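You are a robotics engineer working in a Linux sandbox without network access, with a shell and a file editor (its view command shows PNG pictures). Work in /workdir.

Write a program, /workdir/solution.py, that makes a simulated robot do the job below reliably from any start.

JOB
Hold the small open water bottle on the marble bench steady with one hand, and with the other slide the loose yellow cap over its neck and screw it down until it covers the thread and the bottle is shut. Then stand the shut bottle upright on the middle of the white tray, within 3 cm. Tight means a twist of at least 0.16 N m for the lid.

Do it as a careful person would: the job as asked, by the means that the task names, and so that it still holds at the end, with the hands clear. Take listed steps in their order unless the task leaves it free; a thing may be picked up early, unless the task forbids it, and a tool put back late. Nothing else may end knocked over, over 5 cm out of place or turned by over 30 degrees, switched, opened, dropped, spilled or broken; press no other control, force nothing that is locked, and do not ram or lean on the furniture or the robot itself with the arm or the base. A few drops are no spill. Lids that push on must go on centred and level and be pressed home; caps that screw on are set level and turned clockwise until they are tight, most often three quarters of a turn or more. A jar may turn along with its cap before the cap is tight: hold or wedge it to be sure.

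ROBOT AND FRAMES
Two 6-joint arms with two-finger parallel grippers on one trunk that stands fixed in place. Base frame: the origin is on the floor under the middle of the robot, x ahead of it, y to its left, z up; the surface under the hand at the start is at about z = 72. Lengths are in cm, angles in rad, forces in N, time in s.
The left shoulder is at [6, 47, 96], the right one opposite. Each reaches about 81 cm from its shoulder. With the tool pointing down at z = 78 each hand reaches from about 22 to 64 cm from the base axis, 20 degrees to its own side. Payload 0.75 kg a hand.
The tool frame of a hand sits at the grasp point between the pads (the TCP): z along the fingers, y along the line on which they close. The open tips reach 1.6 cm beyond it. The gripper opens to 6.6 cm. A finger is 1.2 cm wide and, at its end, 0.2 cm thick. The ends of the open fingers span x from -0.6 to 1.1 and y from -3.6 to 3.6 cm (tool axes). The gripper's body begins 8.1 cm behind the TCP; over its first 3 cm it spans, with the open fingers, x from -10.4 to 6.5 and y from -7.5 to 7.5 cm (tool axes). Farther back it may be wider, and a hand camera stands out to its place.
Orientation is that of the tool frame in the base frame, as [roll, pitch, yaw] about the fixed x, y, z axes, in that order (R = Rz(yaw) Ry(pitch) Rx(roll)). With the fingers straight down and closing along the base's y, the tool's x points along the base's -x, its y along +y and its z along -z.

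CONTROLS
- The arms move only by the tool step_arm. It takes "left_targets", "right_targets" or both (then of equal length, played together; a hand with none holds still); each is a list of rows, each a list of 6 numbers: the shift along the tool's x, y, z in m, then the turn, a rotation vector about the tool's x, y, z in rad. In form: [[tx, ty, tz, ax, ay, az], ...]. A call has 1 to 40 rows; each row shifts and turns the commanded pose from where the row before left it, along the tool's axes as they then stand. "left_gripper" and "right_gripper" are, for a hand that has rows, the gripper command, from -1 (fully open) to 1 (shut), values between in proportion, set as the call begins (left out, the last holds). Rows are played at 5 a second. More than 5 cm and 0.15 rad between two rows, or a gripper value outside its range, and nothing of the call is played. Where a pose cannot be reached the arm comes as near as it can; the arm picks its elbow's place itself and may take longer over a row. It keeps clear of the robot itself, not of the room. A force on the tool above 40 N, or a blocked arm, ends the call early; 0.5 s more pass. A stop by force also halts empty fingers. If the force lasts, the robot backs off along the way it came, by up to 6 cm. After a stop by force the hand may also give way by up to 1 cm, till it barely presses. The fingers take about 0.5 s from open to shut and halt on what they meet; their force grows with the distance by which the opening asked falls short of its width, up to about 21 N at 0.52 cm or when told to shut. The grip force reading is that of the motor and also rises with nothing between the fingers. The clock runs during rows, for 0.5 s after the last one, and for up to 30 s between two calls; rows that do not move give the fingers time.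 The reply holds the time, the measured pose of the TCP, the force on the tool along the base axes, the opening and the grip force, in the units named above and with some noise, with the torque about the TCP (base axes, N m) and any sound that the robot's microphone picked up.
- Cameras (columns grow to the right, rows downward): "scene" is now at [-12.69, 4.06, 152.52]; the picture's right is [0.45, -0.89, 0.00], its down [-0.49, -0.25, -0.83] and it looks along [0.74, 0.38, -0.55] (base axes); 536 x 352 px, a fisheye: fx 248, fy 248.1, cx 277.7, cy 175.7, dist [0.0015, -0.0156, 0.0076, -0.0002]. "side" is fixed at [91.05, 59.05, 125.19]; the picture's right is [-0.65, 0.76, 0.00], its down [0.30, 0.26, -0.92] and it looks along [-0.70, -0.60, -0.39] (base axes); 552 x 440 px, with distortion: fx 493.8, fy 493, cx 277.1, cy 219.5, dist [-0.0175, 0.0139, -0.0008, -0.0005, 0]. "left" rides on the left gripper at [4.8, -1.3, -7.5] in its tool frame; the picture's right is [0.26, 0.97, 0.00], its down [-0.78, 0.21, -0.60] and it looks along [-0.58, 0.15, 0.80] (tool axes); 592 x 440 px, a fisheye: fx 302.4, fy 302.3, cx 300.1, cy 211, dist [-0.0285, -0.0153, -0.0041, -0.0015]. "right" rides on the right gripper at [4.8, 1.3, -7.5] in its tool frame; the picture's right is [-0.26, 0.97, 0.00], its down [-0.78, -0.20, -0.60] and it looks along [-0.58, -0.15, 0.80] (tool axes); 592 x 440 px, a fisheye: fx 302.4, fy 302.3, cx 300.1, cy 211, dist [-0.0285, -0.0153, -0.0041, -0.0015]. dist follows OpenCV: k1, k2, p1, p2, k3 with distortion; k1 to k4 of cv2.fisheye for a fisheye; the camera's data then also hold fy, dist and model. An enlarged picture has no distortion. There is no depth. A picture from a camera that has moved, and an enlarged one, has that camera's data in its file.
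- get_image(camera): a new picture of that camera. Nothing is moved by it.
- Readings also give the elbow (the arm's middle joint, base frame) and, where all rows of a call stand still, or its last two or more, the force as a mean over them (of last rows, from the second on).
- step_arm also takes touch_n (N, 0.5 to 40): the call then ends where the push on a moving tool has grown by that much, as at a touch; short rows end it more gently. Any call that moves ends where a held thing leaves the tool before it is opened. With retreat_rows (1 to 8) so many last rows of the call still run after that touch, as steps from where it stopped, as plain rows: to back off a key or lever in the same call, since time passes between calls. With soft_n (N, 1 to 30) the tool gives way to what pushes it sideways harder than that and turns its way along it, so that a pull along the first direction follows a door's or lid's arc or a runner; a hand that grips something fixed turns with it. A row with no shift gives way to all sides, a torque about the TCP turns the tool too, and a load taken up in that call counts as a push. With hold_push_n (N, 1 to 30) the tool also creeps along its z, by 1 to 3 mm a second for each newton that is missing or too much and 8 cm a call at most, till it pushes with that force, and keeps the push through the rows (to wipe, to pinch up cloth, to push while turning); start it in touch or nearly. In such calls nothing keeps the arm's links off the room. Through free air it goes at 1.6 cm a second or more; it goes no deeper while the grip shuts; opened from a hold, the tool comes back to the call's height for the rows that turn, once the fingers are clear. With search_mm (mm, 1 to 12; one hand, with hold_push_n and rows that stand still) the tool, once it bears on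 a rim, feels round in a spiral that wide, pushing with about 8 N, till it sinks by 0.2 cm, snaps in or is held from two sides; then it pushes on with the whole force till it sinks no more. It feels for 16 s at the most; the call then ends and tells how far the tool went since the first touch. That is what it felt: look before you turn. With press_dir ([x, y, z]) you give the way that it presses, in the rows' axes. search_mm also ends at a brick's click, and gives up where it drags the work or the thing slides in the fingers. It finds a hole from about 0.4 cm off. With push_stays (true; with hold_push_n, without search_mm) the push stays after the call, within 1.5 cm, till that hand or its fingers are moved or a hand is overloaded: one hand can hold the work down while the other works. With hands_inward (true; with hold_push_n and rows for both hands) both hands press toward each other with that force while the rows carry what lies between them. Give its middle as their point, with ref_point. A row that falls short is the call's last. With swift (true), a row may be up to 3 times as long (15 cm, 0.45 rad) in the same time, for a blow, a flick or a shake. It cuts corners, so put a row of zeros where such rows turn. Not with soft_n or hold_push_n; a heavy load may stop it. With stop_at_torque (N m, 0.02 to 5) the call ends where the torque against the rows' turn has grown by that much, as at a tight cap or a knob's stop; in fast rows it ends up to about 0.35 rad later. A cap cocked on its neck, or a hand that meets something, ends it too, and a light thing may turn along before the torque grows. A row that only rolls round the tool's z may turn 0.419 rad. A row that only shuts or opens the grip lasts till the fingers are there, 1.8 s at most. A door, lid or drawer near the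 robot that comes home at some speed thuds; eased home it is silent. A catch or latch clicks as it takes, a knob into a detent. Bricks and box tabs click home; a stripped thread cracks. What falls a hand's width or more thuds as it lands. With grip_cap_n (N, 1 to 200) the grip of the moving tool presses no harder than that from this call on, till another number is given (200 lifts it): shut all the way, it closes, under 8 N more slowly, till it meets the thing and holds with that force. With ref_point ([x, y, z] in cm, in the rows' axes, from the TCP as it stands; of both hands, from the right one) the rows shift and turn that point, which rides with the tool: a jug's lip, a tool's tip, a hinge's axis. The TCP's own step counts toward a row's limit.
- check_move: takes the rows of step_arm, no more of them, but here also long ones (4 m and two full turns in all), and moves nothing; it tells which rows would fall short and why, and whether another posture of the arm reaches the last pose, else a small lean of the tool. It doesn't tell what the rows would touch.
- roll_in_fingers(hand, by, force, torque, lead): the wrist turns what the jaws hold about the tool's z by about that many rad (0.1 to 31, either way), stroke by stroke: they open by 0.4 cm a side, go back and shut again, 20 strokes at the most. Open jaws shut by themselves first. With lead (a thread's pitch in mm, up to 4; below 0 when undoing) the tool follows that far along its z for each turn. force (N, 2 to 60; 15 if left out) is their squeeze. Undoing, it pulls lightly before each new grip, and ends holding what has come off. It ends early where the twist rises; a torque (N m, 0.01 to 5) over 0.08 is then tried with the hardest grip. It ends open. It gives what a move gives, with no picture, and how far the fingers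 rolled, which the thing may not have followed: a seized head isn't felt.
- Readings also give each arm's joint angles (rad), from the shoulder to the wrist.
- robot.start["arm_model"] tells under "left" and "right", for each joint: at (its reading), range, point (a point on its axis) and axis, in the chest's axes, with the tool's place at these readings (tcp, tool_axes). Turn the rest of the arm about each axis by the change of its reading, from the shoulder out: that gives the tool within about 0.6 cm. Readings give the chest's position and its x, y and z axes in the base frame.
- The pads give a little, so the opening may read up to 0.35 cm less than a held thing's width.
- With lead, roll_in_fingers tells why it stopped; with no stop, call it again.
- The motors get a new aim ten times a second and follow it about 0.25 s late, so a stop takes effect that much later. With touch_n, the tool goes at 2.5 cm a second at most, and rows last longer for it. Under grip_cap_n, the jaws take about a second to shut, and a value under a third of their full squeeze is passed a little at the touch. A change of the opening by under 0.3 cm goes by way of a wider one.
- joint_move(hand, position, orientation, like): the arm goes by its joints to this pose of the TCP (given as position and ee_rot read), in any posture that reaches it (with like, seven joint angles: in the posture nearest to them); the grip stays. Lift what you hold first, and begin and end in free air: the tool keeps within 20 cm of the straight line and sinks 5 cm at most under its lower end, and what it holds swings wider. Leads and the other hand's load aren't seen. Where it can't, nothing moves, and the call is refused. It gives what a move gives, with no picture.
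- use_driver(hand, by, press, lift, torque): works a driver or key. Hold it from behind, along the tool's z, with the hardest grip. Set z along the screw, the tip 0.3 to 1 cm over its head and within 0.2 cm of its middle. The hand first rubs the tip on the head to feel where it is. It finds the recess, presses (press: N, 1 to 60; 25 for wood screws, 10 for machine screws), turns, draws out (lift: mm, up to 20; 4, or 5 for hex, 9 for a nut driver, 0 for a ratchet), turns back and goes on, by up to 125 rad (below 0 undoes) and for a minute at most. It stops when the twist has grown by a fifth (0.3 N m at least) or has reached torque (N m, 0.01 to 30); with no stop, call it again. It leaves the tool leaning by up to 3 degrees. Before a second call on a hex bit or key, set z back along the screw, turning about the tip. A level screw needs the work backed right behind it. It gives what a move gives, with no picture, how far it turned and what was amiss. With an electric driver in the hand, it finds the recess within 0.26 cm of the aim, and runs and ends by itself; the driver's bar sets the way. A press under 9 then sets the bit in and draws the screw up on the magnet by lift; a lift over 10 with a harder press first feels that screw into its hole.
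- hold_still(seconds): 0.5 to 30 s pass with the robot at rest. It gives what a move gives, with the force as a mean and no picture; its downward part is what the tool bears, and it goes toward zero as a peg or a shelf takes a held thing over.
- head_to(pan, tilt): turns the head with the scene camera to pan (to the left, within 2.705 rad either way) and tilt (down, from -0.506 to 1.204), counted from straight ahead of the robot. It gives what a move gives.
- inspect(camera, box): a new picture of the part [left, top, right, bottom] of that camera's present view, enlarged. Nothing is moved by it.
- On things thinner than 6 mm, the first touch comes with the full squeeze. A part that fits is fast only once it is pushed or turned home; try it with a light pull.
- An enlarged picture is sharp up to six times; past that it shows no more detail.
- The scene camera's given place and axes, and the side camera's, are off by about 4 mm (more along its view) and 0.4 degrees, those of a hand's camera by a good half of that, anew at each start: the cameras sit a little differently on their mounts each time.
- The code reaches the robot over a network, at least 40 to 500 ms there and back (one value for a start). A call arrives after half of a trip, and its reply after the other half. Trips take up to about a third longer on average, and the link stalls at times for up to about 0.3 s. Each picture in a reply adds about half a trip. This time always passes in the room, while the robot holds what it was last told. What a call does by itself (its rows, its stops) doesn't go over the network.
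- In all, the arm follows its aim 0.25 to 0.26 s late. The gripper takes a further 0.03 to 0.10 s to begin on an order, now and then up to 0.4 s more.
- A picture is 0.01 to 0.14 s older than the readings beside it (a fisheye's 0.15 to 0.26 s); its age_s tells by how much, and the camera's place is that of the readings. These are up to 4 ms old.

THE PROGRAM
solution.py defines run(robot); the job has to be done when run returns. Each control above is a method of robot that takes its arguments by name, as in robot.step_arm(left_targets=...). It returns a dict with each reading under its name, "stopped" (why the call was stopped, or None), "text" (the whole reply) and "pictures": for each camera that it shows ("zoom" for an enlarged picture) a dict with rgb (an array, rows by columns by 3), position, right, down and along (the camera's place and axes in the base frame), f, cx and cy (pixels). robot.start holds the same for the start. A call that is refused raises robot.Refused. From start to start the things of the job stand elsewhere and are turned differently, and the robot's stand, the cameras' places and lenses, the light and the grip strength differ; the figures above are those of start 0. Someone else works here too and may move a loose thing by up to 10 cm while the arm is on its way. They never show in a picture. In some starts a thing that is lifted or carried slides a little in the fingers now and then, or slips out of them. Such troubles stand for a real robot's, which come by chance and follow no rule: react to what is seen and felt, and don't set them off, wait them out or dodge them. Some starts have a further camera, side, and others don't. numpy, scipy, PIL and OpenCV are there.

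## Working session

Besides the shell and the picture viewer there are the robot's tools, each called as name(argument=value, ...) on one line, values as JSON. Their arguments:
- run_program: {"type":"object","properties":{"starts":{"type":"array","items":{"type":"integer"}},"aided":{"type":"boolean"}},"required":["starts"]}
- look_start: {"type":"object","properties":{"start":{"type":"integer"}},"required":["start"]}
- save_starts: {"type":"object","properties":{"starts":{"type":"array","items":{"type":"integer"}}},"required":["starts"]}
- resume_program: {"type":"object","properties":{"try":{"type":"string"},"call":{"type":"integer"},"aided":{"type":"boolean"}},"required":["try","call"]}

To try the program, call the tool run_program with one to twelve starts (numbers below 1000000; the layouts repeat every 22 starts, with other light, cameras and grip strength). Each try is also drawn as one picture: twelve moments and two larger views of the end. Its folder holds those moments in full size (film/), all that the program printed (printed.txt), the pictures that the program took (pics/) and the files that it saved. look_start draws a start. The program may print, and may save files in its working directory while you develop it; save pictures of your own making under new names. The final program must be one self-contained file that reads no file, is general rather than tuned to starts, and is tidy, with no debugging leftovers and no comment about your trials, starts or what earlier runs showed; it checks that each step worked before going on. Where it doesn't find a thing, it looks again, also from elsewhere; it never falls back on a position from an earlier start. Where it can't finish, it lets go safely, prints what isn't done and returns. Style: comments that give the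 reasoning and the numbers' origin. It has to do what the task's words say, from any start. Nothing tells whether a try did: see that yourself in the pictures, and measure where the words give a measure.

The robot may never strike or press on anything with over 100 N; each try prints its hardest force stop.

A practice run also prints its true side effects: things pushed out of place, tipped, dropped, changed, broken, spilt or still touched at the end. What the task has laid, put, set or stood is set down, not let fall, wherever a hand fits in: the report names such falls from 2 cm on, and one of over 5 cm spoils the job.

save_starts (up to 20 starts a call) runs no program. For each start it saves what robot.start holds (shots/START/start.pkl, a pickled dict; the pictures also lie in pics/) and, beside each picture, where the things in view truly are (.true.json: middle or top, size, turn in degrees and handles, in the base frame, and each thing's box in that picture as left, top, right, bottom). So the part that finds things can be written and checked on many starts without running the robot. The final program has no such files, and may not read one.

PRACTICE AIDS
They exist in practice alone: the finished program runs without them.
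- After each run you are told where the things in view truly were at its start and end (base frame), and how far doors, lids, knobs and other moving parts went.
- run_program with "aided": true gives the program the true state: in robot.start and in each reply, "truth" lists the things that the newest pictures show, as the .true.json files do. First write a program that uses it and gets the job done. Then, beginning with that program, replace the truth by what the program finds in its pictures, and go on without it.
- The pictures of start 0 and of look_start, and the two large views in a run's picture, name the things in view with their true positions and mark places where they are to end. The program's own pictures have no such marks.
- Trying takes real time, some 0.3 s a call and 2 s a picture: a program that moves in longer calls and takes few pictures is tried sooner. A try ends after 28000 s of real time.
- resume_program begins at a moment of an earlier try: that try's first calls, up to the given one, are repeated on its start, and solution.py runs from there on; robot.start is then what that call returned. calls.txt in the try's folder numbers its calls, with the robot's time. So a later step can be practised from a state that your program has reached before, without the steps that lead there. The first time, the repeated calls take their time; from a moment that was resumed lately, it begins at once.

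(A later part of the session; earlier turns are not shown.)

View /tmp/m_scene0.png

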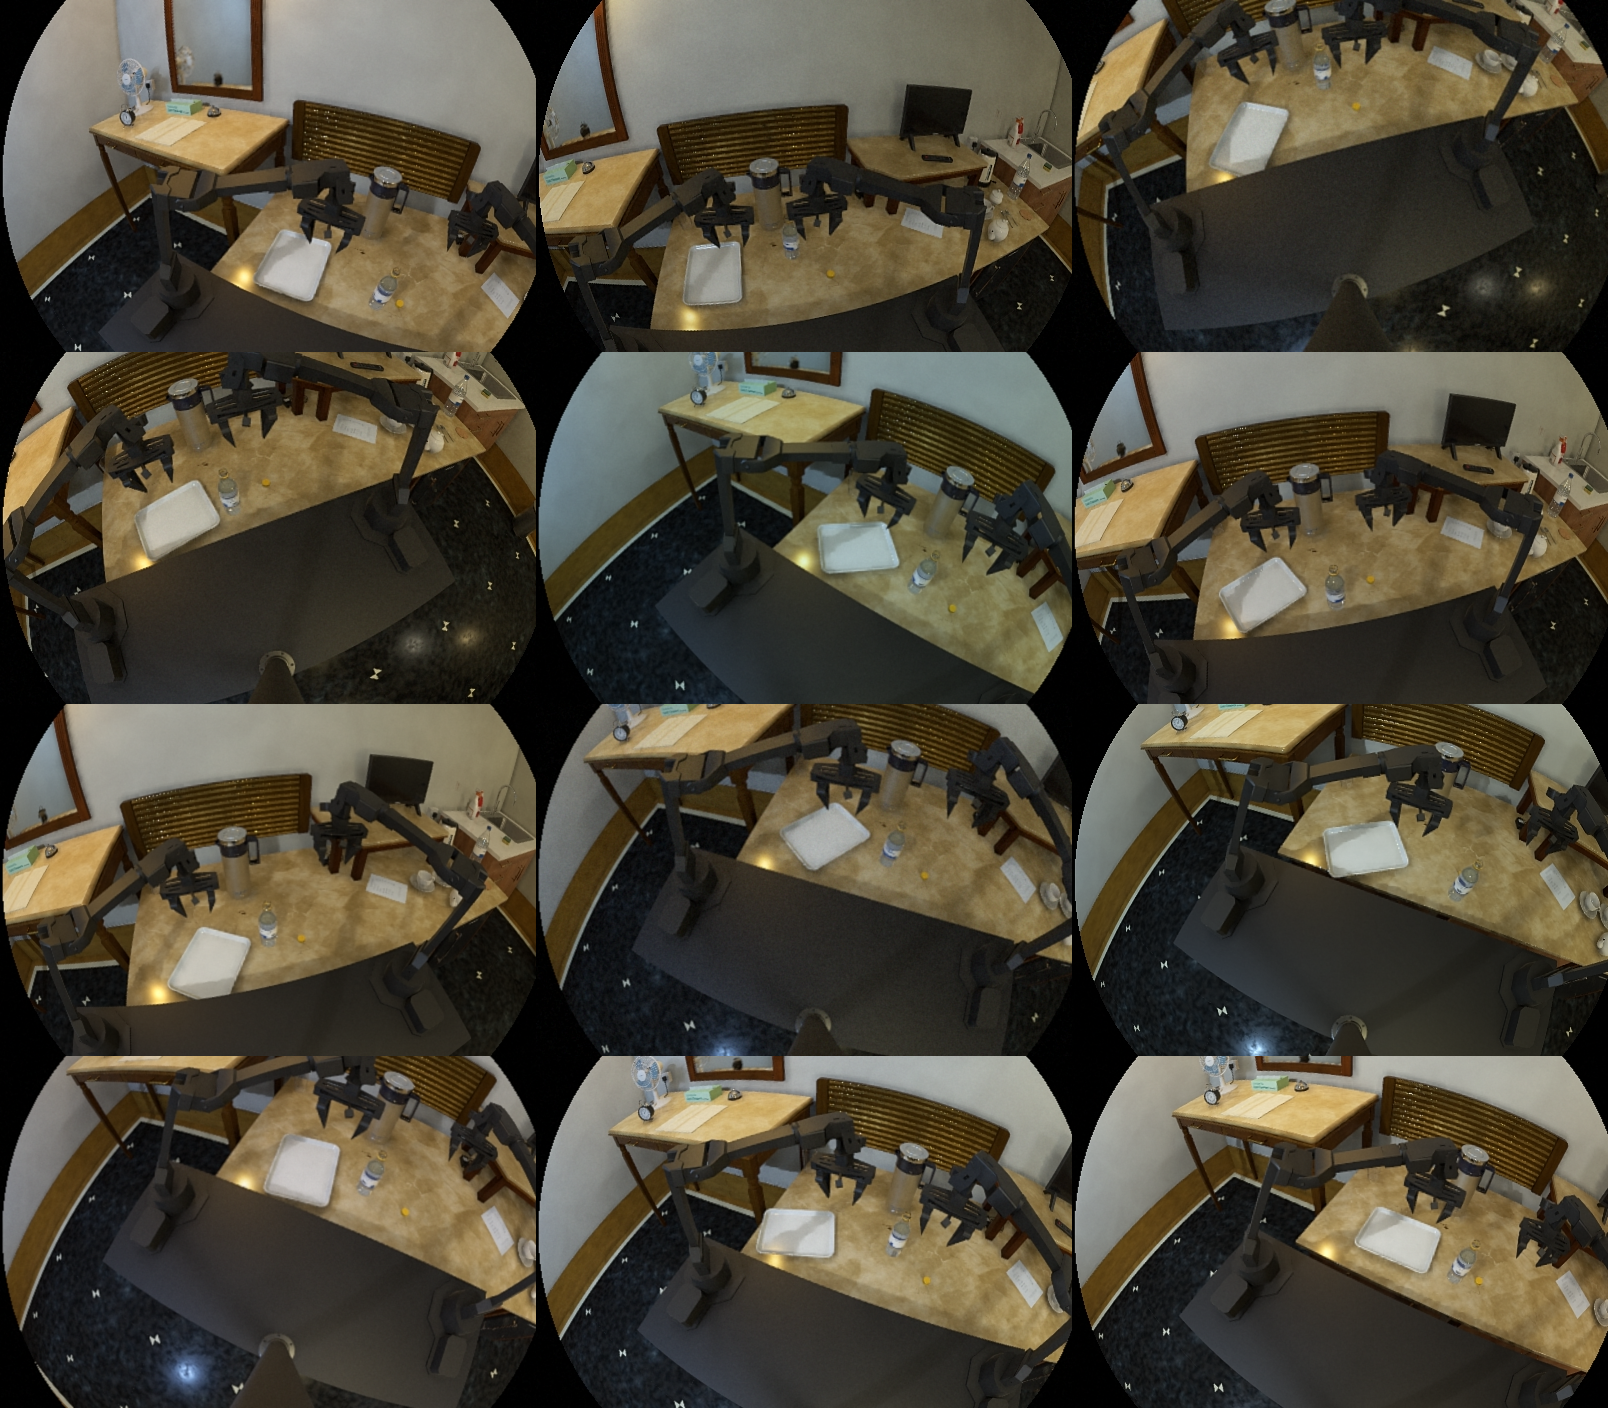

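```bash
cd /workdir; cat > solution.py <<'E'
import numpy as np
def run(robot):
    r=robot.inspect(camera='side',box=[130,185,245,305]); print(r['text'], {k:{kk:vv for kk,vv in v.items() if kk!='rgb'} for k,v in r['pictures'].items()}, r['pictures']['zoom']['rgb'].shape)
    r=robot.inspect(camera='side',box=[160,185,210,235]); print(r['pictures']['zoom']['rgb'].shape)
    r=robot.inspect(camera='side',box=[130,255,180,305]);print(r['pictures']['zoom']['rgb'].shape)
    r=robot.head_to(pan=-0.2,tilt=0.95); print(r['text'], r.keys(), r.get('pictures',{}).keys())
    r=robot.get_image(camera='scene'); print(r['text'], r.keys())
    r=robot.inspect(camera='scene',box=[240,130,330,220]);print(r['pictures']['zoom']['rgb'].shape)
    r=robot.step_arm(right_targets=[[0.02,0,0,0,0,0]]*3); print(r['text'], r.keys(), r['pictures'].keys())
    print(r.get('truth'))
    r=robot.check_move(right_targets=[[0.02,0,0,0,0,0]]*3); print(r)
    r=robot.check_move(left_targets=[[-0.5,0,0,0,0,0]]); print(r)
    r=robot.hold_still(seconds=0.5); print(r['text'], r.keys())
    print([a for a in dir(robot) if not a.startswith('_')])
E
```

```text
(no output)
```

run_program(starts=[0], aided=true)

```text
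start 0: the program ran to its end; ended at 4 s after 10 calls; force stops 0; side effects: none; picture: runs/003_start0/film.png
truly, at the start (base frame, cm): still water bottle middle [36.8, -11.2, 82.6], turned 81.0 degrees; white tray middle [41.6, 23.5, 72.9], turned 94.0 degrees; lid middle [39.0, -20.0, 72.6], turned -90.0 degrees; flask lid middle [72.5, -0.9, 101.2], turned -87.0 degrees
truly, at the end (base frame, cm): still water bottle middle [36.8, -11.2, 82.6], turned 81.0 degrees; white tray middle [41.6, 23.5, 72.9], turned 94.0 degrees; lid middle [39.0, -20.0, 72.6], turned -90.0 degrees
'every row is in reach': '', 'truth': [{'name': 'still water bottle', 'centre': [36.8, -11.2, 82.6], 'size': [6.4, 6.4, 21.3], 'yaw': 81.0, 'tilt': 0, 'foot_top_z': [72.0, 93.3]}, {'name': 'white tray', 'centre': [41.6, 23.5, 72.9], 'size': [23.1, 29.7, 1.9], 'yaw': 94.0, 'tilt': 0, 'foot_top_z': [72.0, 73.9]}, {'name': 'lid', 'centre': [39.0, -20.0, 72.6], 'size': [3.2, 3.2, 1.3], 'yaw': -90.0, 'tilt': 0, 'foot_top_z': [72.0, 73.3]}], 'pictures': {}}
{'stopped': None, 'text': 'left hand would fall short: row 1 (row 1: the arm is stretched; short by 33.9 cm and 0.0 rad; no clear posture reaches the last pose from here)', 'left hand would fall short': 'row 1 (row 1: the arm is stretched; short by 33.9 cm and 0.0 rad; no clear posture reaches the last pose from here)', 'truth': [{'name': 'still water bottle', 'centre': [36.8, -11.2, 82.6], 'size': [6.4, 6.4, 21.3], 'yaw': 81.0, 'tilt': 0, 'foot_top_z': [72.0, 93.3]}, {'name': 'white tray', 'centre': [41.6, 23.5, 72.9], 'size': [23.1, 29.7, 1.9], 'yaw': 94.0, 'tilt': 0, 'foot_top_z': [72.0, 73.9]}, {'name': 'lid', 'centre': [39.0, -20.0, 72.6], 'size': [3.2, 3.2, 1.3], 'yaw': -90.0, 'tilt': 0, 'foot_top_z':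 [72.0, 73.3]}], 'pictures': {}}
time: 4.2
left_position: [26.96, 10.77, 106.91]
left_ee_rot: [3.131, -0.006, 3.141]
left_contact_force: [-0.8, 1.5, -0.8]
left_mean force: [-0.72, 1.67, -1.46]
left_wrist_torque: [-0.18, -0.19, 0.0]
left_grip_width: 6.6
left_gripper_force: 0.1
left_joint angles: [1.045, 0.215, 0.0, 1.26, 0.0, 1.679, 1.045]
left_elbow: [12.1, 36.42, 124.0]
right_position: [32.1, -25.71, 106.94]
right_ee_rot: [-3.124, -0.019, -3.138]
right_contact_force: [9.4, 6.1, 3.5]
right_mean force: [9.63, 6.63, 4.48]
right_wrist_torque: [-0.11, 0.27, 0.08]
right_grip_width: 6.6
right_gripper_force: 0.1
right_joint angles: [0.686, -0.058, 0.0, 1.607, -0.002, 1.618, 0.681]
right_elbow: [9.31, -44.3, 126.3]
chest position: [0.0, 0.01, 95.99]
chest axes: [[1.0, 0.0, 0.0], [0.0, 1.0, 0.0], [0.0, 0.0, 1.0]]
head pan, tilt: [-0.202, 0.951] dict_keys(['stopped', 'text', 'time', 'left_position', 'left_ee_rot', 'left_contact_force', 'left_mean force', 'left_wrist_torque', 'left_grip_width', 'left_gripper_force', 'left_joint angles', 'left_elbow', 'right_position', 'right_ee_rot', 'right_contact_force', 'right_mean force', 'right_wrist_torque', 'right_grip_width', 'right_gripper_force', 'right_joint angles', 'right_elbow', 'chest position', 'chest axes', 'head pan, tilt', 'truth', 'pictures'])
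['Refused', 'start']
```

```bash
cd /workdir; ls -R runs/003_start0; cat runs/003_start0/calls.txt; head -c 7000 runs/003_start0/printed.txt
```

```text
runs/003_start0:
calls.txt
film
film.png
pics
printed.txt
solution.py

runs/003_start0/film:
00_0s.png
01_0s.png
02_0s.png
03_2s.png
04_2s.png
05_2s.png
06_2s.png
07_2s.png
08_2s.png
09_4s.png
10_4s.png
11_4s.png

runs/003_start0/pics:
000_left.json
000_left.png
000_right.json
000_right.png
000_scene.json
000_scene.png
000_side.json
000_side.png
001_zoom.json
001_zoom.png
002_zoom.json
002_zoom.png
003_zoom.json
003_zoom.png
005_scene.json
005_scene.png
006_zoom.json
006_zoom.png
1 0.1 s inspect
2 0.1 s inspect
3 0.2 s inspect
4 1.8 s head_to
5 1.8 s get_image
6 1.9 s inspect
7 3.1 s step_arm
8 3.1 s check_move
9 3.2 s check_move
10 4.2 s hold_still
3.68 times; it has an f, cx and cy of its own {'zoom': {'position': array([ 91.05,  59.05, 125.19]), 'right': array([-0.6516,  0.7586,  0.    ]), 'down': array([ 0.2991,  0.2569, -0.919 ]), 'along': array([-0.6971, -0.5988, -0.3943]), 'f': 1815.7, 'cx': 605.7, 'cy': 127.1, 'age_s': 0.083}} (443, 552, 3)
(443, 552, 3)
(443, 552, 3)
time: 1.8
left_position: [26.96, 10.76, 106.91]
left_ee_rot: [3.131, -0.006, 3.141]
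left_contact_force: [-1.2, 2.0, -0.7]
left_wrist_torque: [-0.25, -0.16, -0.01]
left_grip_width: 6.6
left_gripper_force: 0.0
left_joint angles: [1.045, 0.215, 0.0, 1.26, 0.0, 1.677, 1.045]
left_elbow: [12.1, 36.42, 124.0]
right_position: [37.94, -25.7, 107.37]
right_ee_rot: [-3.136, -0.007, -3.138]
right_contact_force: [-3.3, -2.4, -4.0]
right_wrist_torque: [0.19, -0.15, 0.02]
right_grip_width: 6.6
right_gripper_force: 0.1
right_joint angles: [0.588, 0.091, 0.0, 1.414, 0.0, 1.648, 0.585]
right_elbow: [13.2, -42.21, 125.29]
chest position: [0.0, 0.01, 95.99]
chest axes: [[1.0, 0.0, 0.0], [0.0, 1.0, 0.0], [0.0, 0.0, 1.0]]
head pan, tilt: [-0.202, 0.951] dict_keys(['stopped', 'text', 'time', 'left_position', 'left_ee_rot', 'left_contact_force', 'left_wrist_torque', 'left_grip_width', 'left_gripper_force', 'left_joint angles', 'left_elbow', 'right_position', 'right_ee_rot', 'right_contact_force', 'right_wrist_torque', 'right_grip_width', 'right_gripper_force', 'right_joint angles', 'right_elbow', 'chest position', 'chest axes', 'head pan, tilt', 'truth', 'pictures']) dict_keys([])
taken dict_keys(['stopped', 'text', 'taken', 'truth', 'pictures'])
(536, 536, 3)
time: 3.1
left_position: [26.96, 10.77, 106.91]
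left_ee_rot: [3.131, -0.006, 3.141]
left_contact_force: [-0.9, 1.8, -0.3]
left_wrist_torque: [-0.17, -0.2, 0.04]
left_grip_width: 6.6
left_gripper_force: 0.2
left_joint angles: [1.045, 0.215, 0.0, 1.26, 0.0, 1.677, 1.045]
left_elbow: [12.1, 36.42, 124.0]
right_position: [32.22, -25.7, 107.01]
right_ee_rot: [-3.126, -0.019, -3.138]
right_contact_force: [10.9, 8.5, 6.8]
right_wrist_torque: [-0.17, 0.39, 0.07]
right_grip_width: 6.6
right_gripper_force: 0.0
right_joint angles: [0.682, -0.056, 0.0, 1.602, 0.0, 1.62, 0.679]
right_elbow: [9.31, -44.3, 126.3]
right joints allow a turn about the tool's z of: [2.269, -3.665]
chest position: [0.0, 0.01, 95.99]
chest axes: [[1.0, 0.0, 0.0], [0.0, 1.0, 0.0], [0.0, 0.0, 1.0]]
head pan, tilt: [-0.202, 0.951] dict_keys(['stopped', 'text', 'time', 'left_position', 'left_ee_rot', 'left_contact_force', 'left_wrist_torque', 'left_grip_width', 'left_gripper_force', 'left_joint angles', 'left_elbow', 'right_position', 'right_ee_rot', 'right_contact_force', 'right_wrist_torque', 'right_grip_width', 'right_gripper_force', 'right_joint angles', 'right_elbow', "right joints allow a turn about the tool's z of", 'chest position', 'chest axes', 'head pan, tilt', 'truth', 'pictures']) dict_keys([])
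[{'name': 'still water bottle', 'centre': [36.8, -11.2, 82.6], 'size': [6.4, 6.4, 21.3], 'yaw': 81.0, 'tilt': 0, 'foot_top_z': [72.0, 93.3]}, {'name': 'white tray', 'centre': [41.6, 23.5, 72.9], 'size': [23.1, 29.7, 1.9], 'yaw': 94.0, 'tilt': 0, 'foot_top_z': [72.0, 73.9]}, {'name': 'lid', 'centre': [39.0, -20.0, 72.6], 'size': [3.2, 3.2, 1.3], 'yaw': -90.0, 'tilt': 0, 'foot_top_z': [72.0, 73.3]}]
{'stopped': None, 'text': 'every row is in reach', 'every row is in reach': '', 'truth': [{'name': 'still water bottle', 'centre': [36.8, -11.2, 82.6], 'size': [6.4, 6.4, 21.3], 'yaw': 81.0, 'tilt': 0, 'foot_top_z': [72.0, 93.3]}, {'name': 'white tray', 'centre': [41.6, 23.5, 72.9], 'size': [23.1, 29.7, 1.9], 'yaw': 94.0, 'tilt': 0, 'foot_top_z': [72.0, 73.9]}, {'name': 'lid', 'centre': [39.0, -20.0, 72.6], 'size': [3.2, 3.2, 1.3], 'yaw': -90.0, 'tilt': 0, 'foot_top_z': [72.0, 73.3]}], 'pictures': {}}
{'stopped': None, 'text': 'left hand would fall short: row 1 (row 1: the arm is stretched; short by 33.9 cm and 0.0 rad; no clear posture reaches the last pose from here)', 'left hand would fall short': 'row 1 (row 1: the arm is stretched; short by 33.9 cm and 0.0 rad; no clear posture reaches the last pose from here)', 'truth': [{'name': 'still water bottle', 'centre': [36.8, -11.2, 82.6], 'size': [6.4, 6.4, 21.3], 'yaw': 81.0, 'tilt': 0, 'foot_top_z': [72.0, 93.3]}, {'name': 'white tray', 'centre': [41.6, 23.5, 72.9], 'size': [23.1, 29.7, 1.9], 'yaw': 94.0, 'tilt': 0, 'foot_top_z': [72.0, 73.9]}, {'name': 'lid', 'centre': [39.0, -20.0, 72.6], 'size': [3.2, 3.2, 1.3], 'yaw': -90.0, 'tilt': 0, 'foot_top_z': [72.0, 73.3]}], 'pictures': {}}
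time: 4.2
left_position: [26.96, 10.77, 106.91]
left_ee_rot: [3.131, -0.006, 3.141]
left_contact_force: [-0.8, 1.5, -0.8]
left_mean force: [-0.72, 1.67, -1.46]
left_wrist_torque: [-0.18, -0.19, 0.0]
left_grip_width: 6.6
left_gripper_force: 0.1
left_joint angles: [1.045, 0.215, 0.0, 1.26, 0.0, 1.679, 1.045]
left_elbow: [12.1, 36.42, 124.0]
right_position: [32.1, -25.71, 106.94]
right_ee_rot: [-3.124, -0.019, -3.138]
right_contact_force: [9.4, 6.1, 3.5]
right_mean force: [9.63, 6.63, 4.48]
right_wrist_torque: [-0.11, 0.27, 0.08]
right_grip_width: 6.6
right_gripper_force: 0.1
right_joint angles: [0.686, -0.058, 0.0, 1.607, -0.002, 1.618, 0.681]
right_elbow: [9.31, -44.3, 126.3]
chest position: [0.0, 0.01, 95.99]
chest axes: [[1.0, 0.0, 0.0], [0.0, 1.0, 0.0], [0.0, 0.0, 1.0]]
head pan, tilt: [-0.202, 0.951] dict_keys(['stopped', 'text', 'time', 'left_position', 'left_ee_rot', 'left_contact_force', 'left_mean force', 'left_wrist_torque', 'left_grip_width', 'left_gripper_force', 'left_joint angles', 'left_elbow', 'right_position', 'right_ee_rot', 'right_contact_force', 'right_mean force', 'right_wrist_torque', 'right_grip_width', 'right_gripper_force', 'right_joint angles', 'right_elbow', 'chest position', 'chest axes', 'head pan, tilt', 'truth', 'pictures'])
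['Refused', 'start']
```

```bash
cd /workdir; cat > mont.py <<'E'
import sys
from PIL import Image, ImageDraw
def mont(files,out,cols=3,scale=1.0):
    ims=[Image.open(f).convert('RGB') for f in files]
    if scale!=1: ims=[i.resize((int(i.width*scale),int(i.height*scale)),Image.LANCZOS) for i in ims]
    w=max(i.width for i in ims);h=max(i.height for i in ims)
    rows=(len(ims)+cols-1)//cols
    W=Image.new('RGB',(w*min(cols,len(ims)),h*rows))
    for j,i in enumerate(ims):
        ImageDraw.Draw(i).text((3,3),'/'.join(files[j].split('/')[-3:]),fill=(0,255,0))
        W.paste(i,((j%cols)*w,(j//cols)*h))
    W.save(out)
if __name__=='__main__':
    mont(sys.argv[4:],sys.argv[1],int(sys.argv[2]),float(sys.argv[3]))
E
python3 mont.py /tmp/m.png 2 1.3 runs/003_start0/pics/00*_zoom.png
```

```text
(no output)
```

View /tmp/m.png

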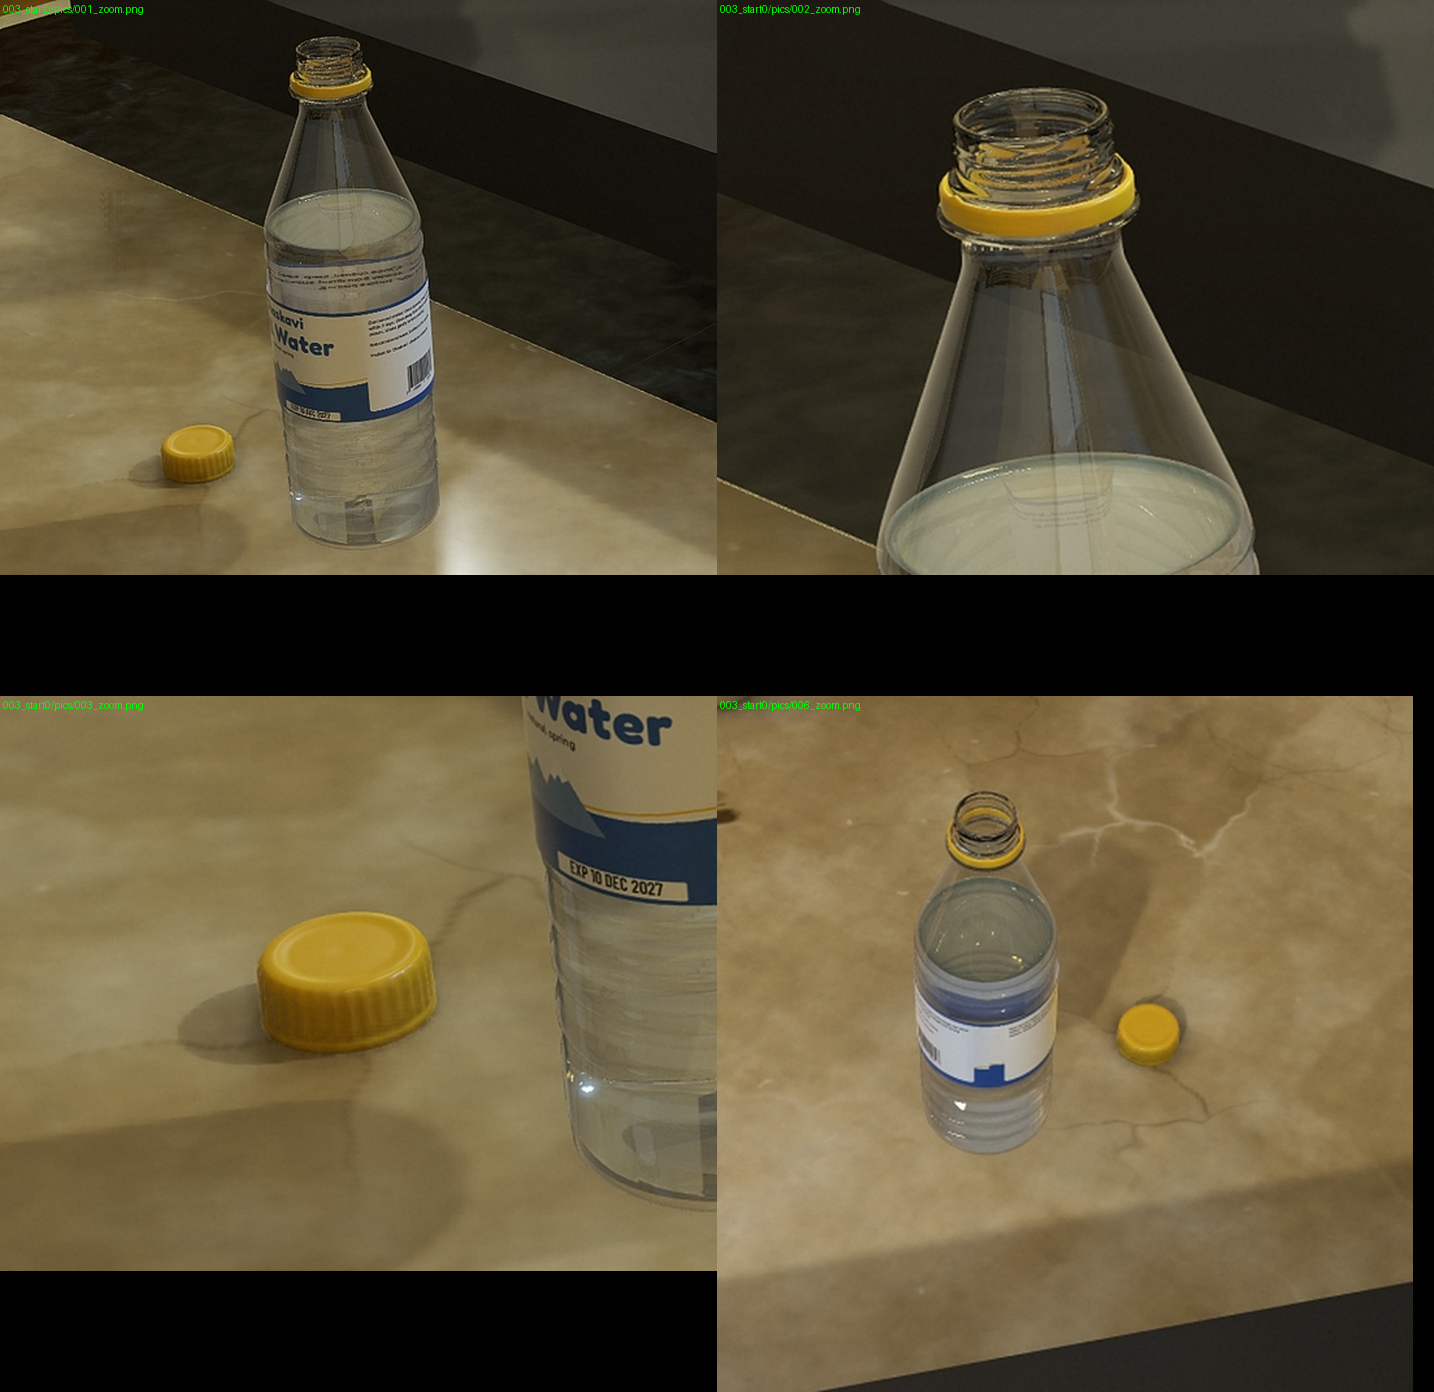

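```bash
cd /workdir; mkdir -p dev; cat > dev/cam.py <<'E'
import numpy as np, cv2, json, pickle
from PIL import Image
from scipy.spatial.transform import Rotation as Rot
def load(path):
    p=json.load(open(path.replace('.png','.json')))
    for k in('position','right','down','along'): p[k]=np.array(p[k],float)
    p['rgb']=np.array(Image.open(path).convert('RGB'))
    return p
def camR(p):
    M=np.c_[p['right'],p['down'],p['along']]
    u,_,v=np.linalg.svd(M); return u@v
def proj_c(p,X):
    X=np.atleast_2d(X); fx=p['f'];fy=p.get('fy',fx);m=p.get('model')
    if m=='fisheye':
        r=np.hypot(X[:,0],X[:,1]);th=np.arctan2(r,X[:,2]);k=p['dist']
        td=th*(1+k[0]*th**2+k[1]*th**4+k[2]*th**6+k[3]*th**8)
        x=X[:,0]/np.maximum(r,1e-9)*td;y=X[:,1]/np.maximum(r,1e-9)*td
    else:
        x=X[:,0]/X[:,2];y=X[:,1]/X[:,2]
        if m=='radial':
            k=p['dist'];r2=x*x+y*y;g=1+k[0]*r2+k[1]*r2**2+k[4]*r2**3
            x,y=x*g+2*k[2]*x*y+k[3]*(r2+2*x*x),y*g+k[2]*(r2+2*y*y)+2*k[3]*x*y
    return np.c_[fx*x+p['cx'],fy*y+p['cy']]
def proj(p,X): return proj_c(p,(np.atleast_2d(X)-p['position'])@camR(p))
def rays_c(p,uv):
    uv=np.atleast_2d(uv).astype(float);fx=p['f'];fy=p.get('fy',fx);m=p.get('model')
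    x=(uv[:,0]-p['cx'])/fx;y=(uv[:,1]-p['cy'])/fy
    if m=='fisheye':
        td=np.hypot(x,y);th=td.copy();k=p['dist']
        for _ in range(12): th=np.minimum(td/(1+k[0]*th**2+k[1]*th**4+k[2]*th**6+k[3]*th**8),1.5)
        s=np.sin(th)/np.maximum(td,1e-9);return np.c_[x*s,y*s,np.cos(th)]
    if m=='radial':
        k=p['dist'];x0,y0=x,y
        for _ in range(8):
            r2=x*x+y*y;g=1+k[0]*r2+k[1]*r2**2;x,y=x0/g,y0/g
    d=np.c_[x,y,np.ones_like(x)];return d/np.linalg.norm(d,axis=1)[:,None]
def rays(p,uv): return rays_c(p,uv)@camR(p).T
def onplane(p,uv,z):
    d=rays(p,uv);return p['position']+d*((z-p['position'][2])/d[:,2])[:,None]
E
cat > dev/t1.py <<'E'
from cam import *
for i in range(0,40):
    s=pickle.load(open(f'../shots/{i}/start.pkl','rb'))
    out=[]
    for c in('scene','side','right','left'):
        p=s['pictures'][c]
        for t in json.load(open(f'../shots/{i}/pics/000_{c}.true.json'))['things']:
            if t['name']=='lid' and 'box' in t:
                b=t['box'];uv=np.array([(b[0]+b[2])/2,(b[1]+b[3])/2])
                d=rays(p,uv)[0];e=np.array(t['centre'])-p['position'];e/=np.linalg.norm(e)
                out.append(f"{c} {np.round(uv-proj(p,t['centre'])[0],1)} {np.degrees(np.arccos(d@e)):.1f}deg")
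    print(i,out, s['pictures']['right']['rgb'].shape, s['pictures']['right']['f'], np.round((s['pictures']['right']['position']-s['right_position'])@Rot.from_euler('xyz',s['right_ee_rot']).as_matrix(),2),np.round((s['pictures']['right']['along'])@Rot.from_euler('xyz',s['right_ee_rot']).as_matrix(),2))
E
cd dev; python3 t1.py
```

```text
0 ['scene [-2.1 -1. ] 0.5deg', 'side [0.  1.8] 0.2deg', 'right [ 3.1 -9.9] 2.0deg'] (440, 592, 3) 302.4 [ 4.78  1.31 -7.46] [-0.58 -0.15  0.8 ]
1 ['scene [-0.8  1.3] 0.3deg', 'side [-1.8 -2.8] 0.4deg', 'right [3.7 2. ] 0.8deg', 'left [-3.2 11.7] 2.1deg'] (440, 592, 3) 302.4 [ 4.82  1.26 -7.44] [-0.58 -0.15  0.8 ]
2 ['scene [0.7 0.1] 0.2deg', 'side [-2.4  2.9] 0.4deg', 'right [-16.   14.3] 4.0deg', 'left [13.1  6. ] 3.0deg'] (440, 592, 3) 302.4 [ 4.78  1.26 -7.46] [-0.58 -0.15  0.8 ]
3 ['scene [-1.  -0.7] 0.3deg', 'side [-1.1 -2.9] 0.3deg', 'right [-4.   2.9] 0.9deg', 'left [21.3 11.7] 5.0deg'] (440, 592, 3) 302.4 [ 4.72  1.29 -7.48] [-0.58 -0.15  0.8 ]
4 ['scene [-1.1  0.9] 0.3deg', 'side [0.6 4.4] 0.4deg', 'right [ 1.3 11.4] 2.2deg', 'left [-9.6  0. ] 2.1deg'] (440, 592, 3) 302.4 [ 4.79  1.23 -7.46] [-0.58 -0.15  0.8 ]
5 ['scene [1.3 0.1] 0.3deg', 'side [0.8 0.6] 0.1deg', 'right [2.6 3.7] 0.9deg', 'left [0.7 4.8] 0.9deg'] (440, 592, 3) 302.4 [ 4.76  1.19 -7.47] [-0.58 -0.15  0.8 ]
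6 ['scene [1.5 0.6] 0.4deg', 'side [-2.  -0.2] 0.2deg', 'right [-14.5  -3.3] 2.7deg', 'left [ 7.5 -6.9] 1.8deg'] (440, 592, 3) 302.4 [ 4.74  1.31 -7.44] [-0.58 -0.15  0.8 ]
7 ['scene [-1.8 -1.3] 0.5deg', 'side [ 0.3 -0.5] 0.1deg', 'right [-2.2  6.6] 1.3deg', 'left [ 5.9 -7. ] 1.6deg'] (440, 592, 3) 302.4 [ 4.77  1.3  -7.45] [-0.58 -0.15  0.8 ]
8 ['side [0.9 0.3] 0.1deg', 'right [  2.3 -15.2] 3.0deg'] (440, 592, 3) 302.4 [ 4.73  1.24 -7.44] [-0.58 -0.15  0.8 ]
9 ['scene [ 0.5 -0.6] 0.2deg', 'side [3.3 2. ] 0.4deg', 'right [13.9 -3.1] 2.6deg', 'left [-10.8  17.2] 3.6deg'] (440, 592, 3) 302.4 [ 4.8   1.23 -7.42] [-0.58 -0.15  0.8 ]
10 ['scene [-1.1 -0.3] 0.3deg', 'side [-3.3 -1. ] 0.3deg', 'right [-8.7 15. ] 3.3deg', 'left [21.5  5.4] 4.7deg'] (440, 592, 3) 302.4 [ 4.8   1.28 -7.44] [-0.58 -0.15  0.8 ]
11 ['scene [-0.9  0.2] 0.2deg', 'side [-0.7 -2.1] 0.2deg', 'right [-0.4 -4.6] 0.9deg', 'left [ -2.3 -12.4] 2.4deg'] (440, 592, 3) 302.4 [ 4.77  1.33 -7.44] [-0.58 -0.15  0.8 ]
12 ['scene [ 0.9 -1.3] 0.4deg', 'side [ 0.7 -0.6] 0.1deg', 'right [  6.8 -10.5] 2.4deg', 'left [17.2 -7.8] 3.5deg'] (440, 592, 3) 302.4 [ 4.74  1.26 -7.44] [-0.58 -0.15  0.8 ]
13 ['scene [-0.7  0.2] 0.2deg', 'side [-1.1 -0.6] 0.1deg', 'right [-1.7  8.2] 1.6deg', 'left [13.1 -7.1] 2.8deg'] (440, 592, 3) 302.4 [ 4.85  1.28 -7.36] [-0.58 -0.15  0.8 ]
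14 ['scene [-0.   1.9] 0.4deg', 'side [ 0.8 -0.2] 0.1deg', 'right [  2.3 -11.4] 2.2deg', 'left [ 0.2 17.8] 3.3deg'] (440, 592, 3) 302.4 [ 4.81  1.28 -7.44] [-0.58 -0.15  0.8 ]
15 ['scene [0.6 1.3] 0.3deg', 'side [0.4 1.6] 0.1deg', 'right [-13.2  -9.7] 3.1deg', 'left [ -5.6 -22.6] 4.7deg'] (440, 592, 3) 302.4 [ 4.72  1.25 -7.42] [-0.58 -0.15  0.8 ]
16 ['scene [-0.1 -0.2] 0.0deg', 'side [0.4 2.5] 0.3deg', 'right [-13.1   1.2] 2.4deg'] (440, 592, 3) 302.4 [ 4.72  1.24 -7.41] [-0.58 -0.15  0.8 ]
17 ['scene [-2.  -0.4] 0.5deg', 'side [ 2.2 -2.4] 0.3deg', 'right [-10.4   8.8] 2.6deg', 'left [ 16.4 -10.3] 3.6deg'] (440, 592, 3) 302.4 [ 4.75  1.28 -7.44] [-0.58 -0.15  0.8 ]
18 ['side [1.3 0. ] 0.2deg', 'right [-2.   8.2] 1.7deg', 'left [-12.   -0.7] 2.4deg'] (440, 592, 3) 302.4 [ 4.8   1.27 -7.45] [-0.58 -0.15  0.8 ]
19 ['scene [-0.1  0.3] 0.1deg', 'side [-0.5 -0.8] 0.1deg', 'right [0.4 2.1] 0.4deg', 'left [-3.2  3.8] 0.8deg'] (440, 592, 3) 302.4 [ 4.75  1.22 -7.47] [-0.58 -0.15  0.8 ]
20 ['side [1.7 0.1] 0.2deg', 'right [-4.6  8.5] 1.8deg', 'left [-3.1  3.1] 0.8deg'] (440, 592, 3) 302.4 [ 4.72  1.29 -7.43] [-0.58 -0.15  0.8 ]
21 ['scene [ 0.7 -0.7] 0.2deg', 'side [0.9 0.9] 0.1deg', 'right [13.3 -5.2] 2.7deg', 'left [3.1 3.4] 1.0deg'] (440, 592, 3) 302.4 [ 4.76  1.22 -7.46] [-0.58 -0.15  0.8 ]
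22 ['scene [ 1.8 -1. ] 0.5deg', 'side [ 2.1 -0.1] 0.2deg', 'right [ 4.1 -8.2] 1.8deg'] (440, 592, 3) 302.4 [ 4.7   1.28 -7.44] [-0.58 -0.15  0.8 ]
23 ['scene [-0.7  0.6] 0.2deg', 'side [0.4 1.7] 0.2deg', 'right [1.2 3.9] 0.8deg', 'left [-2.2  6.5] 1.2deg'] (440, 592, 3) 302.4 [ 4.8   1.28 -7.41] [-0.58 -0.15  0.8 ]
24 ['scene [0.2 1.6] 0.4deg', 'side [-0.8 -0.6] 0.1deg', 'right [-18.   13.7] 4.3deg', 'left [ 7.2 12.3] 2.8deg'] (440, 592, 3) 302.4 [ 4.74  1.28 -7.44] [-0.58 -0.15  0.8 ]
25 ['scene [-1.6  0.6] 0.4deg', 'side [ 0.5 -0.4] 0.1deg', 'right [-4.9  2.6] 1.0deg', 'left [12.2 12.6] 3.7deg'] (440, 592, 3) 302.4 [ 4.74  1.26 -7.43] [-0.58 -0.15  0.8 ]
26 ['scene [2.6 0.6] 0.6deg', 'side [-2.7  2.3] 0.3deg', 'right [ 0.8 10.2] 1.9deg', 'left [-6.7 -1.3] 1.5deg'] (440, 592, 3) 302.4 [ 4.73  1.28 -7.45] [-0.58 -0.15  0.8 ]
27 ['scene [-1.   1.1] 0.3deg', 'side [-3.  -3.5] 0.4deg', 'right [0.3 1. ] 0.2deg', 'left [-1.5  1.4] 0.4deg'] (440, 592, 3) 302.4 [ 4.78  1.26 -7.46] [-0.58 -0.15  0.8 ]
28 ['scene [-2.7  0.6] 0.6deg', 'side [-1.4  5.6] 0.6deg', 'right [-12.7   5.7] 2.6deg', 'left [  5.6 -10.7] 2.1deg'] (440, 592, 3) 302.4 [ 4.72  1.29 -7.43] [-0.58 -0.15  0.8 ]
29 ['scene [-2.3  2.2] 0.7deg', 'side [0.3 4.6] 0.6deg', 'right [-2.1  3.6] 0.8deg', 'left [ 3.9 -7.1] 1.4deg'] (440, 592, 3) 302.4 [ 4.78  1.24 -7.47] [-0.58 -0.15  0.8 ]
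30 ['side [ 1.  -0.5] 0.1deg', 'right [ -3.4 -14.6] 2.8deg', 'left [1.7 4.8] 1.0deg'] (440, 592, 3) 302.4 [ 4.74  1.31 -7.44] [-0.58 -0.15  0.8 ]
31 ['scene [-0.2  0.4] 0.1deg', 'side [-1.3 -0.7] 0.2deg', 'right [16.5 -3.8] 3.2deg', 'left [-8.7 15.8] 3.1deg'] (440, 592, 3) 302.4 [ 4.75  1.22 -7.44] [-0.58 -0.15  0.8 ]
32 ['scene [-1.3 -2.5] 0.6deg', 'side [-3.1  2.2] 0.4deg', 'right [-10.3  12.8] 3.1deg', 'left [23.8  8.9] 5.2deg'] (440, 592, 3) 302.4 [ 4.74  1.31 -7.45] [-0.58 -0.15  0.8 ]
33 ['scene [-1.3  1.9] 0.5deg', 'side [-0.6  1.4] 0.1deg', 'right [ 1.1 -7.7] 1.5deg', 'left [ -1.3 -11.5] 2.2deg'] (440, 592, 3) 302.4 [ 4.8   1.31 -7.4 ] [-0.58 -0.15  0.8 ]
34 ['scene [-0.9  1.4] 0.4deg', 'side [-1.6  5. ] 0.5deg', 'right [  6.9 -12.5] 2.7deg', 'left [15.  -7.7] 3.1deg'] (440, 592, 3) 302.4 [ 4.7   1.26 -7.43] [-0.58 -0.15  0.8 ]
35 ['scene [ 1.4 -0.9] 0.4deg', 'side [-0.4 -2. ] 0.2deg', 'right [-0.  11.9] 2.3deg', 'left [13.2 -5.7] 2.6deg'] (440, 592, 3) 302.4 [ 4.74  1.23 -7.45] [-0.58 -0.15  0.8 ]
36 ['scene [2.2 0.9] 0.5deg', 'side [-0.2  0.5] 0.0deg', 'right [ 3.8 -9. ] 1.9deg', 'left [ 5.6 15.5] 3.2deg'] (440, 592, 3) 302.4 [ 4.73  1.25 -7.46] [-0.58 -0.15  0.8 ]
37 ['scene [0.3 0. ] 0.1deg', 'side [ 1.7 -3.6] 0.4deg', 'right [ -9.1 -12.7] 3.0deg', 'left [ -5.2 -19.2] 4.0deg'] (440, 592, 3) 302.4 [ 4.79  1.24 -7.43] [-0.58 -0.15  0.8 ]
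38 ['scene [0.7 0.5] 0.2deg', 'side [-0.9 -3.1] 0.3deg', 'right [-16.7   0. ] 3.1deg'] (440, 592, 3) 302.4 [ 4.82  1.25 -7.42] [-0.58 -0.15  0.8 ]
39 ['scene [-1.1 -0.5] 0.3deg', 'side [-0.2  5.7] 0.5deg', 'right [-15.3   4.6] 3.0deg', 'left [14.7 -9.4] 3.2deg'] (440, 592, 3) 302.4 [ 4.78  1.21 -7.44] [-0.58 -0.16  0.8 ]
```

```bash
cd /workdir; cat > dev/base.py <<'E'
import numpy as np, cv2, pickle
from scipy.spatial.transform import Rotation as Rot
np.set_printoptions(precision=2,suppress=True,linewidth=200)
def RV(v): return Rot.from_rotvec(v).as_matrix()
def LOG(R): return Rot.from_matrix(R).as_rotvec()
def Rz(a): return RV([0,0,a])
DOWN=np.diag([-1.,1,-1])
def down(yaw): return Rz(yaw)@DOWN
def level(yaw,pitch=0.): return Rz(yaw)@RV([0,-(np.pi/2-pitch),0])@DOWN
class Bot:
    def __init__(s,robot):
        s.robot=robot;s.r=robot.start;s.log=[]
        s.cmd={h:s.pose(h) for h in('left','right')}
    def pose(s,h): return np.array(s.r[h+'_position']),Rot.from_euler('xyz',s.r[h+'_ee_rot']).as_matrix()
    def rows(s,h,p,R,n):
        p0,R0=s.cmd[h];w=LOG(R0.T@R)/n;out=[];Rk=R0
        for k in range(n):
            out.append([*(Rk.T@(p-p0)/n/100),*w]);Rk=Rk@RV(w)
        return [[float(x) for x in r] for r in out]
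    def go(s,step=3.,turn=0.12,settle=0,**kw):
        tg={h:kw.pop(h) for h in('left','right') if h in kw}
        tg={h:(np.array(t[0],float),s.cmd[h][1] if t[1] is None else t[1]) for h,t in tg.items()}
        n=max(max(np.linalg.norm(p-s.cmd[h][0])/step,np.linalg.norm(LOG(s.cmd[h][1].T@R))/turn) for h,(p,R) in tg.items())
        n=min(int(np.ceil(max(n,1))),40-settle)
        a={h+'_targets':s.rows(h,p,R,n)+[[0.]*6]*settle for h,(p,R) in tg.items()}
        s.r=s.robot.step_arm(**a,**kw);s.cmd.update(tg)
        if s.r['stopped']: print('STOPPED',s.r['stopped'])
        return s.r
    def show(s,h,tag=''):
        p,R=s.pose(h);c,C=s.cmd[h]
        print(tag,h,'t',s.r['time'],'p',p,'err',p-c,'rot err',np.degrees(LOG(R@C.T)),'F',s.r[h+'_contact_force'],'T',s.r[h+'_wrist_torque'],'w',s.r[h+'_grip_width'],s.r[h+'_gripper_force'])
    def pic(s,cam,tag='',box=None):
        r=s.robot.get_image(camera=cam) if box is None else s.robot.inspect(camera=cam,box=box)
        p=r['pictures'][cam if box is None else 'zoom']
        s.log.append(dict(tag=tag,cam=cam,box=box,pic=p,truth=r.get('truth'),r={k:v for k,v in s.r.items() if k not in('pictures','arm_model')}))
        return p
    def truth(s,name):
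        for t in s.r.get('truth',[]):
            if t['name']==name: return t
    def save(s): pickle.dump(s.log,open('log.pkl','wb'))
E
cat > dev/e1.py <<'E'
def run(robot):
    b=Bot(robot)
    b.go(right=([38,-28,100],down(0)),left=([25,22,100],down(0)),settle=2);b.show('right');b.show('left')
    for k in range(3):
        b.go(right=b.cmd['right']);b.show('right','zero')
    for ax in range(3):
        for sg in(1,-1):
            for k in range(8):
                p=b.cmd['right'][0].copy();p[ax]+=0.1*sg
                b.go(right=(p,None));b.show('right',f'ax{ax} {sg}')
    b.r=robot.head_to(pan=0,tilt=0.95)
    b.pic('scene');b.pic('scene',box=[190,110,370,260]);b.pic('scene',box=[290,110,470,260])
    b.pic('right');b.pic('left')
    for p,y in(([38,-28,90],0),([45,-28,85],0),([40,-28,80],0.5),([40,-28,80],-0.5),([35,-25,100],1.5),([35,-25,100],-1.0)):
        b.go(right=(p,down(y)),settle=2);b.show('right');b.pic('right')
    for p,y,pt in(([25,15,98],-1.0,0.8),([25,15,95],-1.0,0.4),([29,3,92],-1.08,0.4),([29,3,90],-1.08,0.0)):
        b.go(left=(p,level(y,pt)),settle=2);b.show('left');print(b.r['left_joint angles']);b.pic('left')
    b.pic('side')
    b.save()
E
cat dev/base.py dev/e1.py > solution.py
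```

```text
(no output)
```

run_program(starts=[0], aided=true)

```text
start 0: the program ran to its end; ended at 69 s after 79 calls; force stops 0; side effects: none; picture: runs/004_start0/film.png
truly, at the start (base frame, cm): still water bottle middle [36.8, -11.2, 82.6], turned 81.0 degrees; white tray middle [41.6, 23.5, 72.9], turned 94.0 degrees; lid middle [39.0, -20.0, 72.6], turned -90.0 degrees; flask lid middle [72.5, -0.9, 101.2], turned -87.0 degrees
truly, at the end (base frame, cm): still water bottle middle [36.8, -11.2, 82.6], turned 81.0 degrees; white tray middle [41.6, 23.5, 72.9], turned 94.0 degrees; lid middle [39.0, -20.0, 72.6], turned -90.0 degrees; steel flask middle [72.6, -2.4, 86.6], turned -87.0 degrees; flask lid middle [72.5, -0.9, 101.2], turned -87.0 degrees
0.24, -0.03] w 6.6 0.1
ax2 -1 right t 37.0 p [ 37.97 -27.92  99.97] err [-0.03  0.08 -0.53] rot err [-0.49  0.97  0.04] F [7.1, 4.6, -0.6] T [-0.06, 0.24, -0.01] w 6.6 0.1
ax2 -1 right t 37.7 p [ 38.04 -27.9   99.98] err [ 0.04  0.1  -0.42] rot err [-0.38  0.8  -0.03] F [10.4, 6.6, 2.6] T [-0.13, 0.34, -0.02] w 6.6 0.1
ax2 -1 right t 38.5 p [ 38.04 -27.9   99.98] err [ 0.04  0.1  -0.32] rot err [-0.38  0.8  -0.03] F [9.3, 5.8, 2.9] T [-0.17, 0.43, -0.01] w 6.6 0.0
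ax2 -1 right t 39.2 p [ 38.08 -27.88  99.97] err [ 0.08  0.12 -0.23] rot err [-0.32  0.63 -0.03] F [9.9, 6.0, 4.2] T [-0.13, 0.39, -0.03] w 6.6 0.1
ax2 -1 right t 40.0 p [ 38.1  -27.85  99.92] err [ 0.1   0.15 -0.18] rot err [-0.21  0.52 -0.03] F [10.2, 6.3, 4.6] T [-0.15, 0.4, 0.02] w 6.6 0.1
ax2 -1 right t 40.8 p [ 38.11 -27.86  99.82] err [ 0.11  0.14 -0.18] rot err [-0.21  0.4  -0.02] F [11.1, 5.5, 4.7] T [-0.14, 0.41, 0.01] w 6.6 0.0
 right t 44.3 p [ 38.03 -27.83  90.6 ] err [0.03 0.17 0.6 ] rot err [ 0.38 -0.63  0.09] F [3.2, 1.1, 6.0] T [-0.16, 0.4, 0.0] w 6.6 0.1
 right t 45.9 p [ 44.52 -27.91  85.17] err [-0.48  0.09  0.17] rot err [-0.03  0.11  0.03] F [-13.1, -5.7, 1.4] T [-0.16, 0.31, -0.04] w 6.6 0.0
 right t 48.0 p [ 40.23 -27.71  80.26] err [0.23 0.29 0.26] rot err [ 0.27 -0.31 -0.14] F [3.2, 2.8, 4.0] T [-0.24, 0.23, 0.06] w 6.6 0.0
 right t 50.8 p [ 40.15 -27.78  80.17] err [0.15 0.22 0.17] rot err [ 0.39 -0.08  0.42] F [2.6, 2.5, 0.8] T [-0.05, 0.03, 0.11] w 6.6 0.1
 right t 55.3 p [ 35.   -25.13  99.13] err [ 0.   -0.13 -0.87] rot err [-0.62  0.94 -0.26] F [0.3, -1.2, -6.8] T [0.24, -0.29, -0.01] w 6.6 0.0
 right t 60.5 p [ 34.94 -25.05  99.47] err [-0.06 -0.05 -0.53] rot err [-0.85  0.79  0.19] F [4.5, 2.1, -3.7] T [-0.05, 0.15, 0.02] w 6.6 0.2
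 left t 63.7 p [25.04 14.91 97.8 ] err [ 0.04 -0.09 -0.2 ] rot err [0.5  0.05 0.25] F [5.2, -12.6, 1.3] T [0.34, 0.1, 0.08] w 6.6 0.0
[1.059, -0.291, 0.0, 2.354, -0.148, 0.319, 0.183]
 left t 64.8 p [25.09 14.94 96.99] err [ 0.09 -0.06  1.99] rot err [12.98  8.39 -0.06] F [4.9, -10.7, 1.4] T [0.22, 0.08, 0.17] w 6.6 0.1
[1.058, -0.293, 0.0, 2.47, -0.574, 0.08, 0.607]
 left t 67.3 p [28.41  4.46 91.2 ] err [-0.59  1.46 -0.8 ] rot err [13.71  6.77 -0.26] F [-4.7, 10.8, 3.6] T [0.32, 0.15, -0.08] w 6.6 0.1
[1.089, 0.169, 0.0, 2.175, 0.058, -0.106, -0.063]
 left t 69.2 p [28.34  4.3  89.76] err [-0.66  1.3  -0.24] rot err [12.16  7.87  0.16] F [3.7, -3.5, 6.4] T [0.34, 0.13, -0.08] w 6.6 0.1
[1.094, 0.361, 0.0, 2.344, 0.017, -0.88, 0.012]
```

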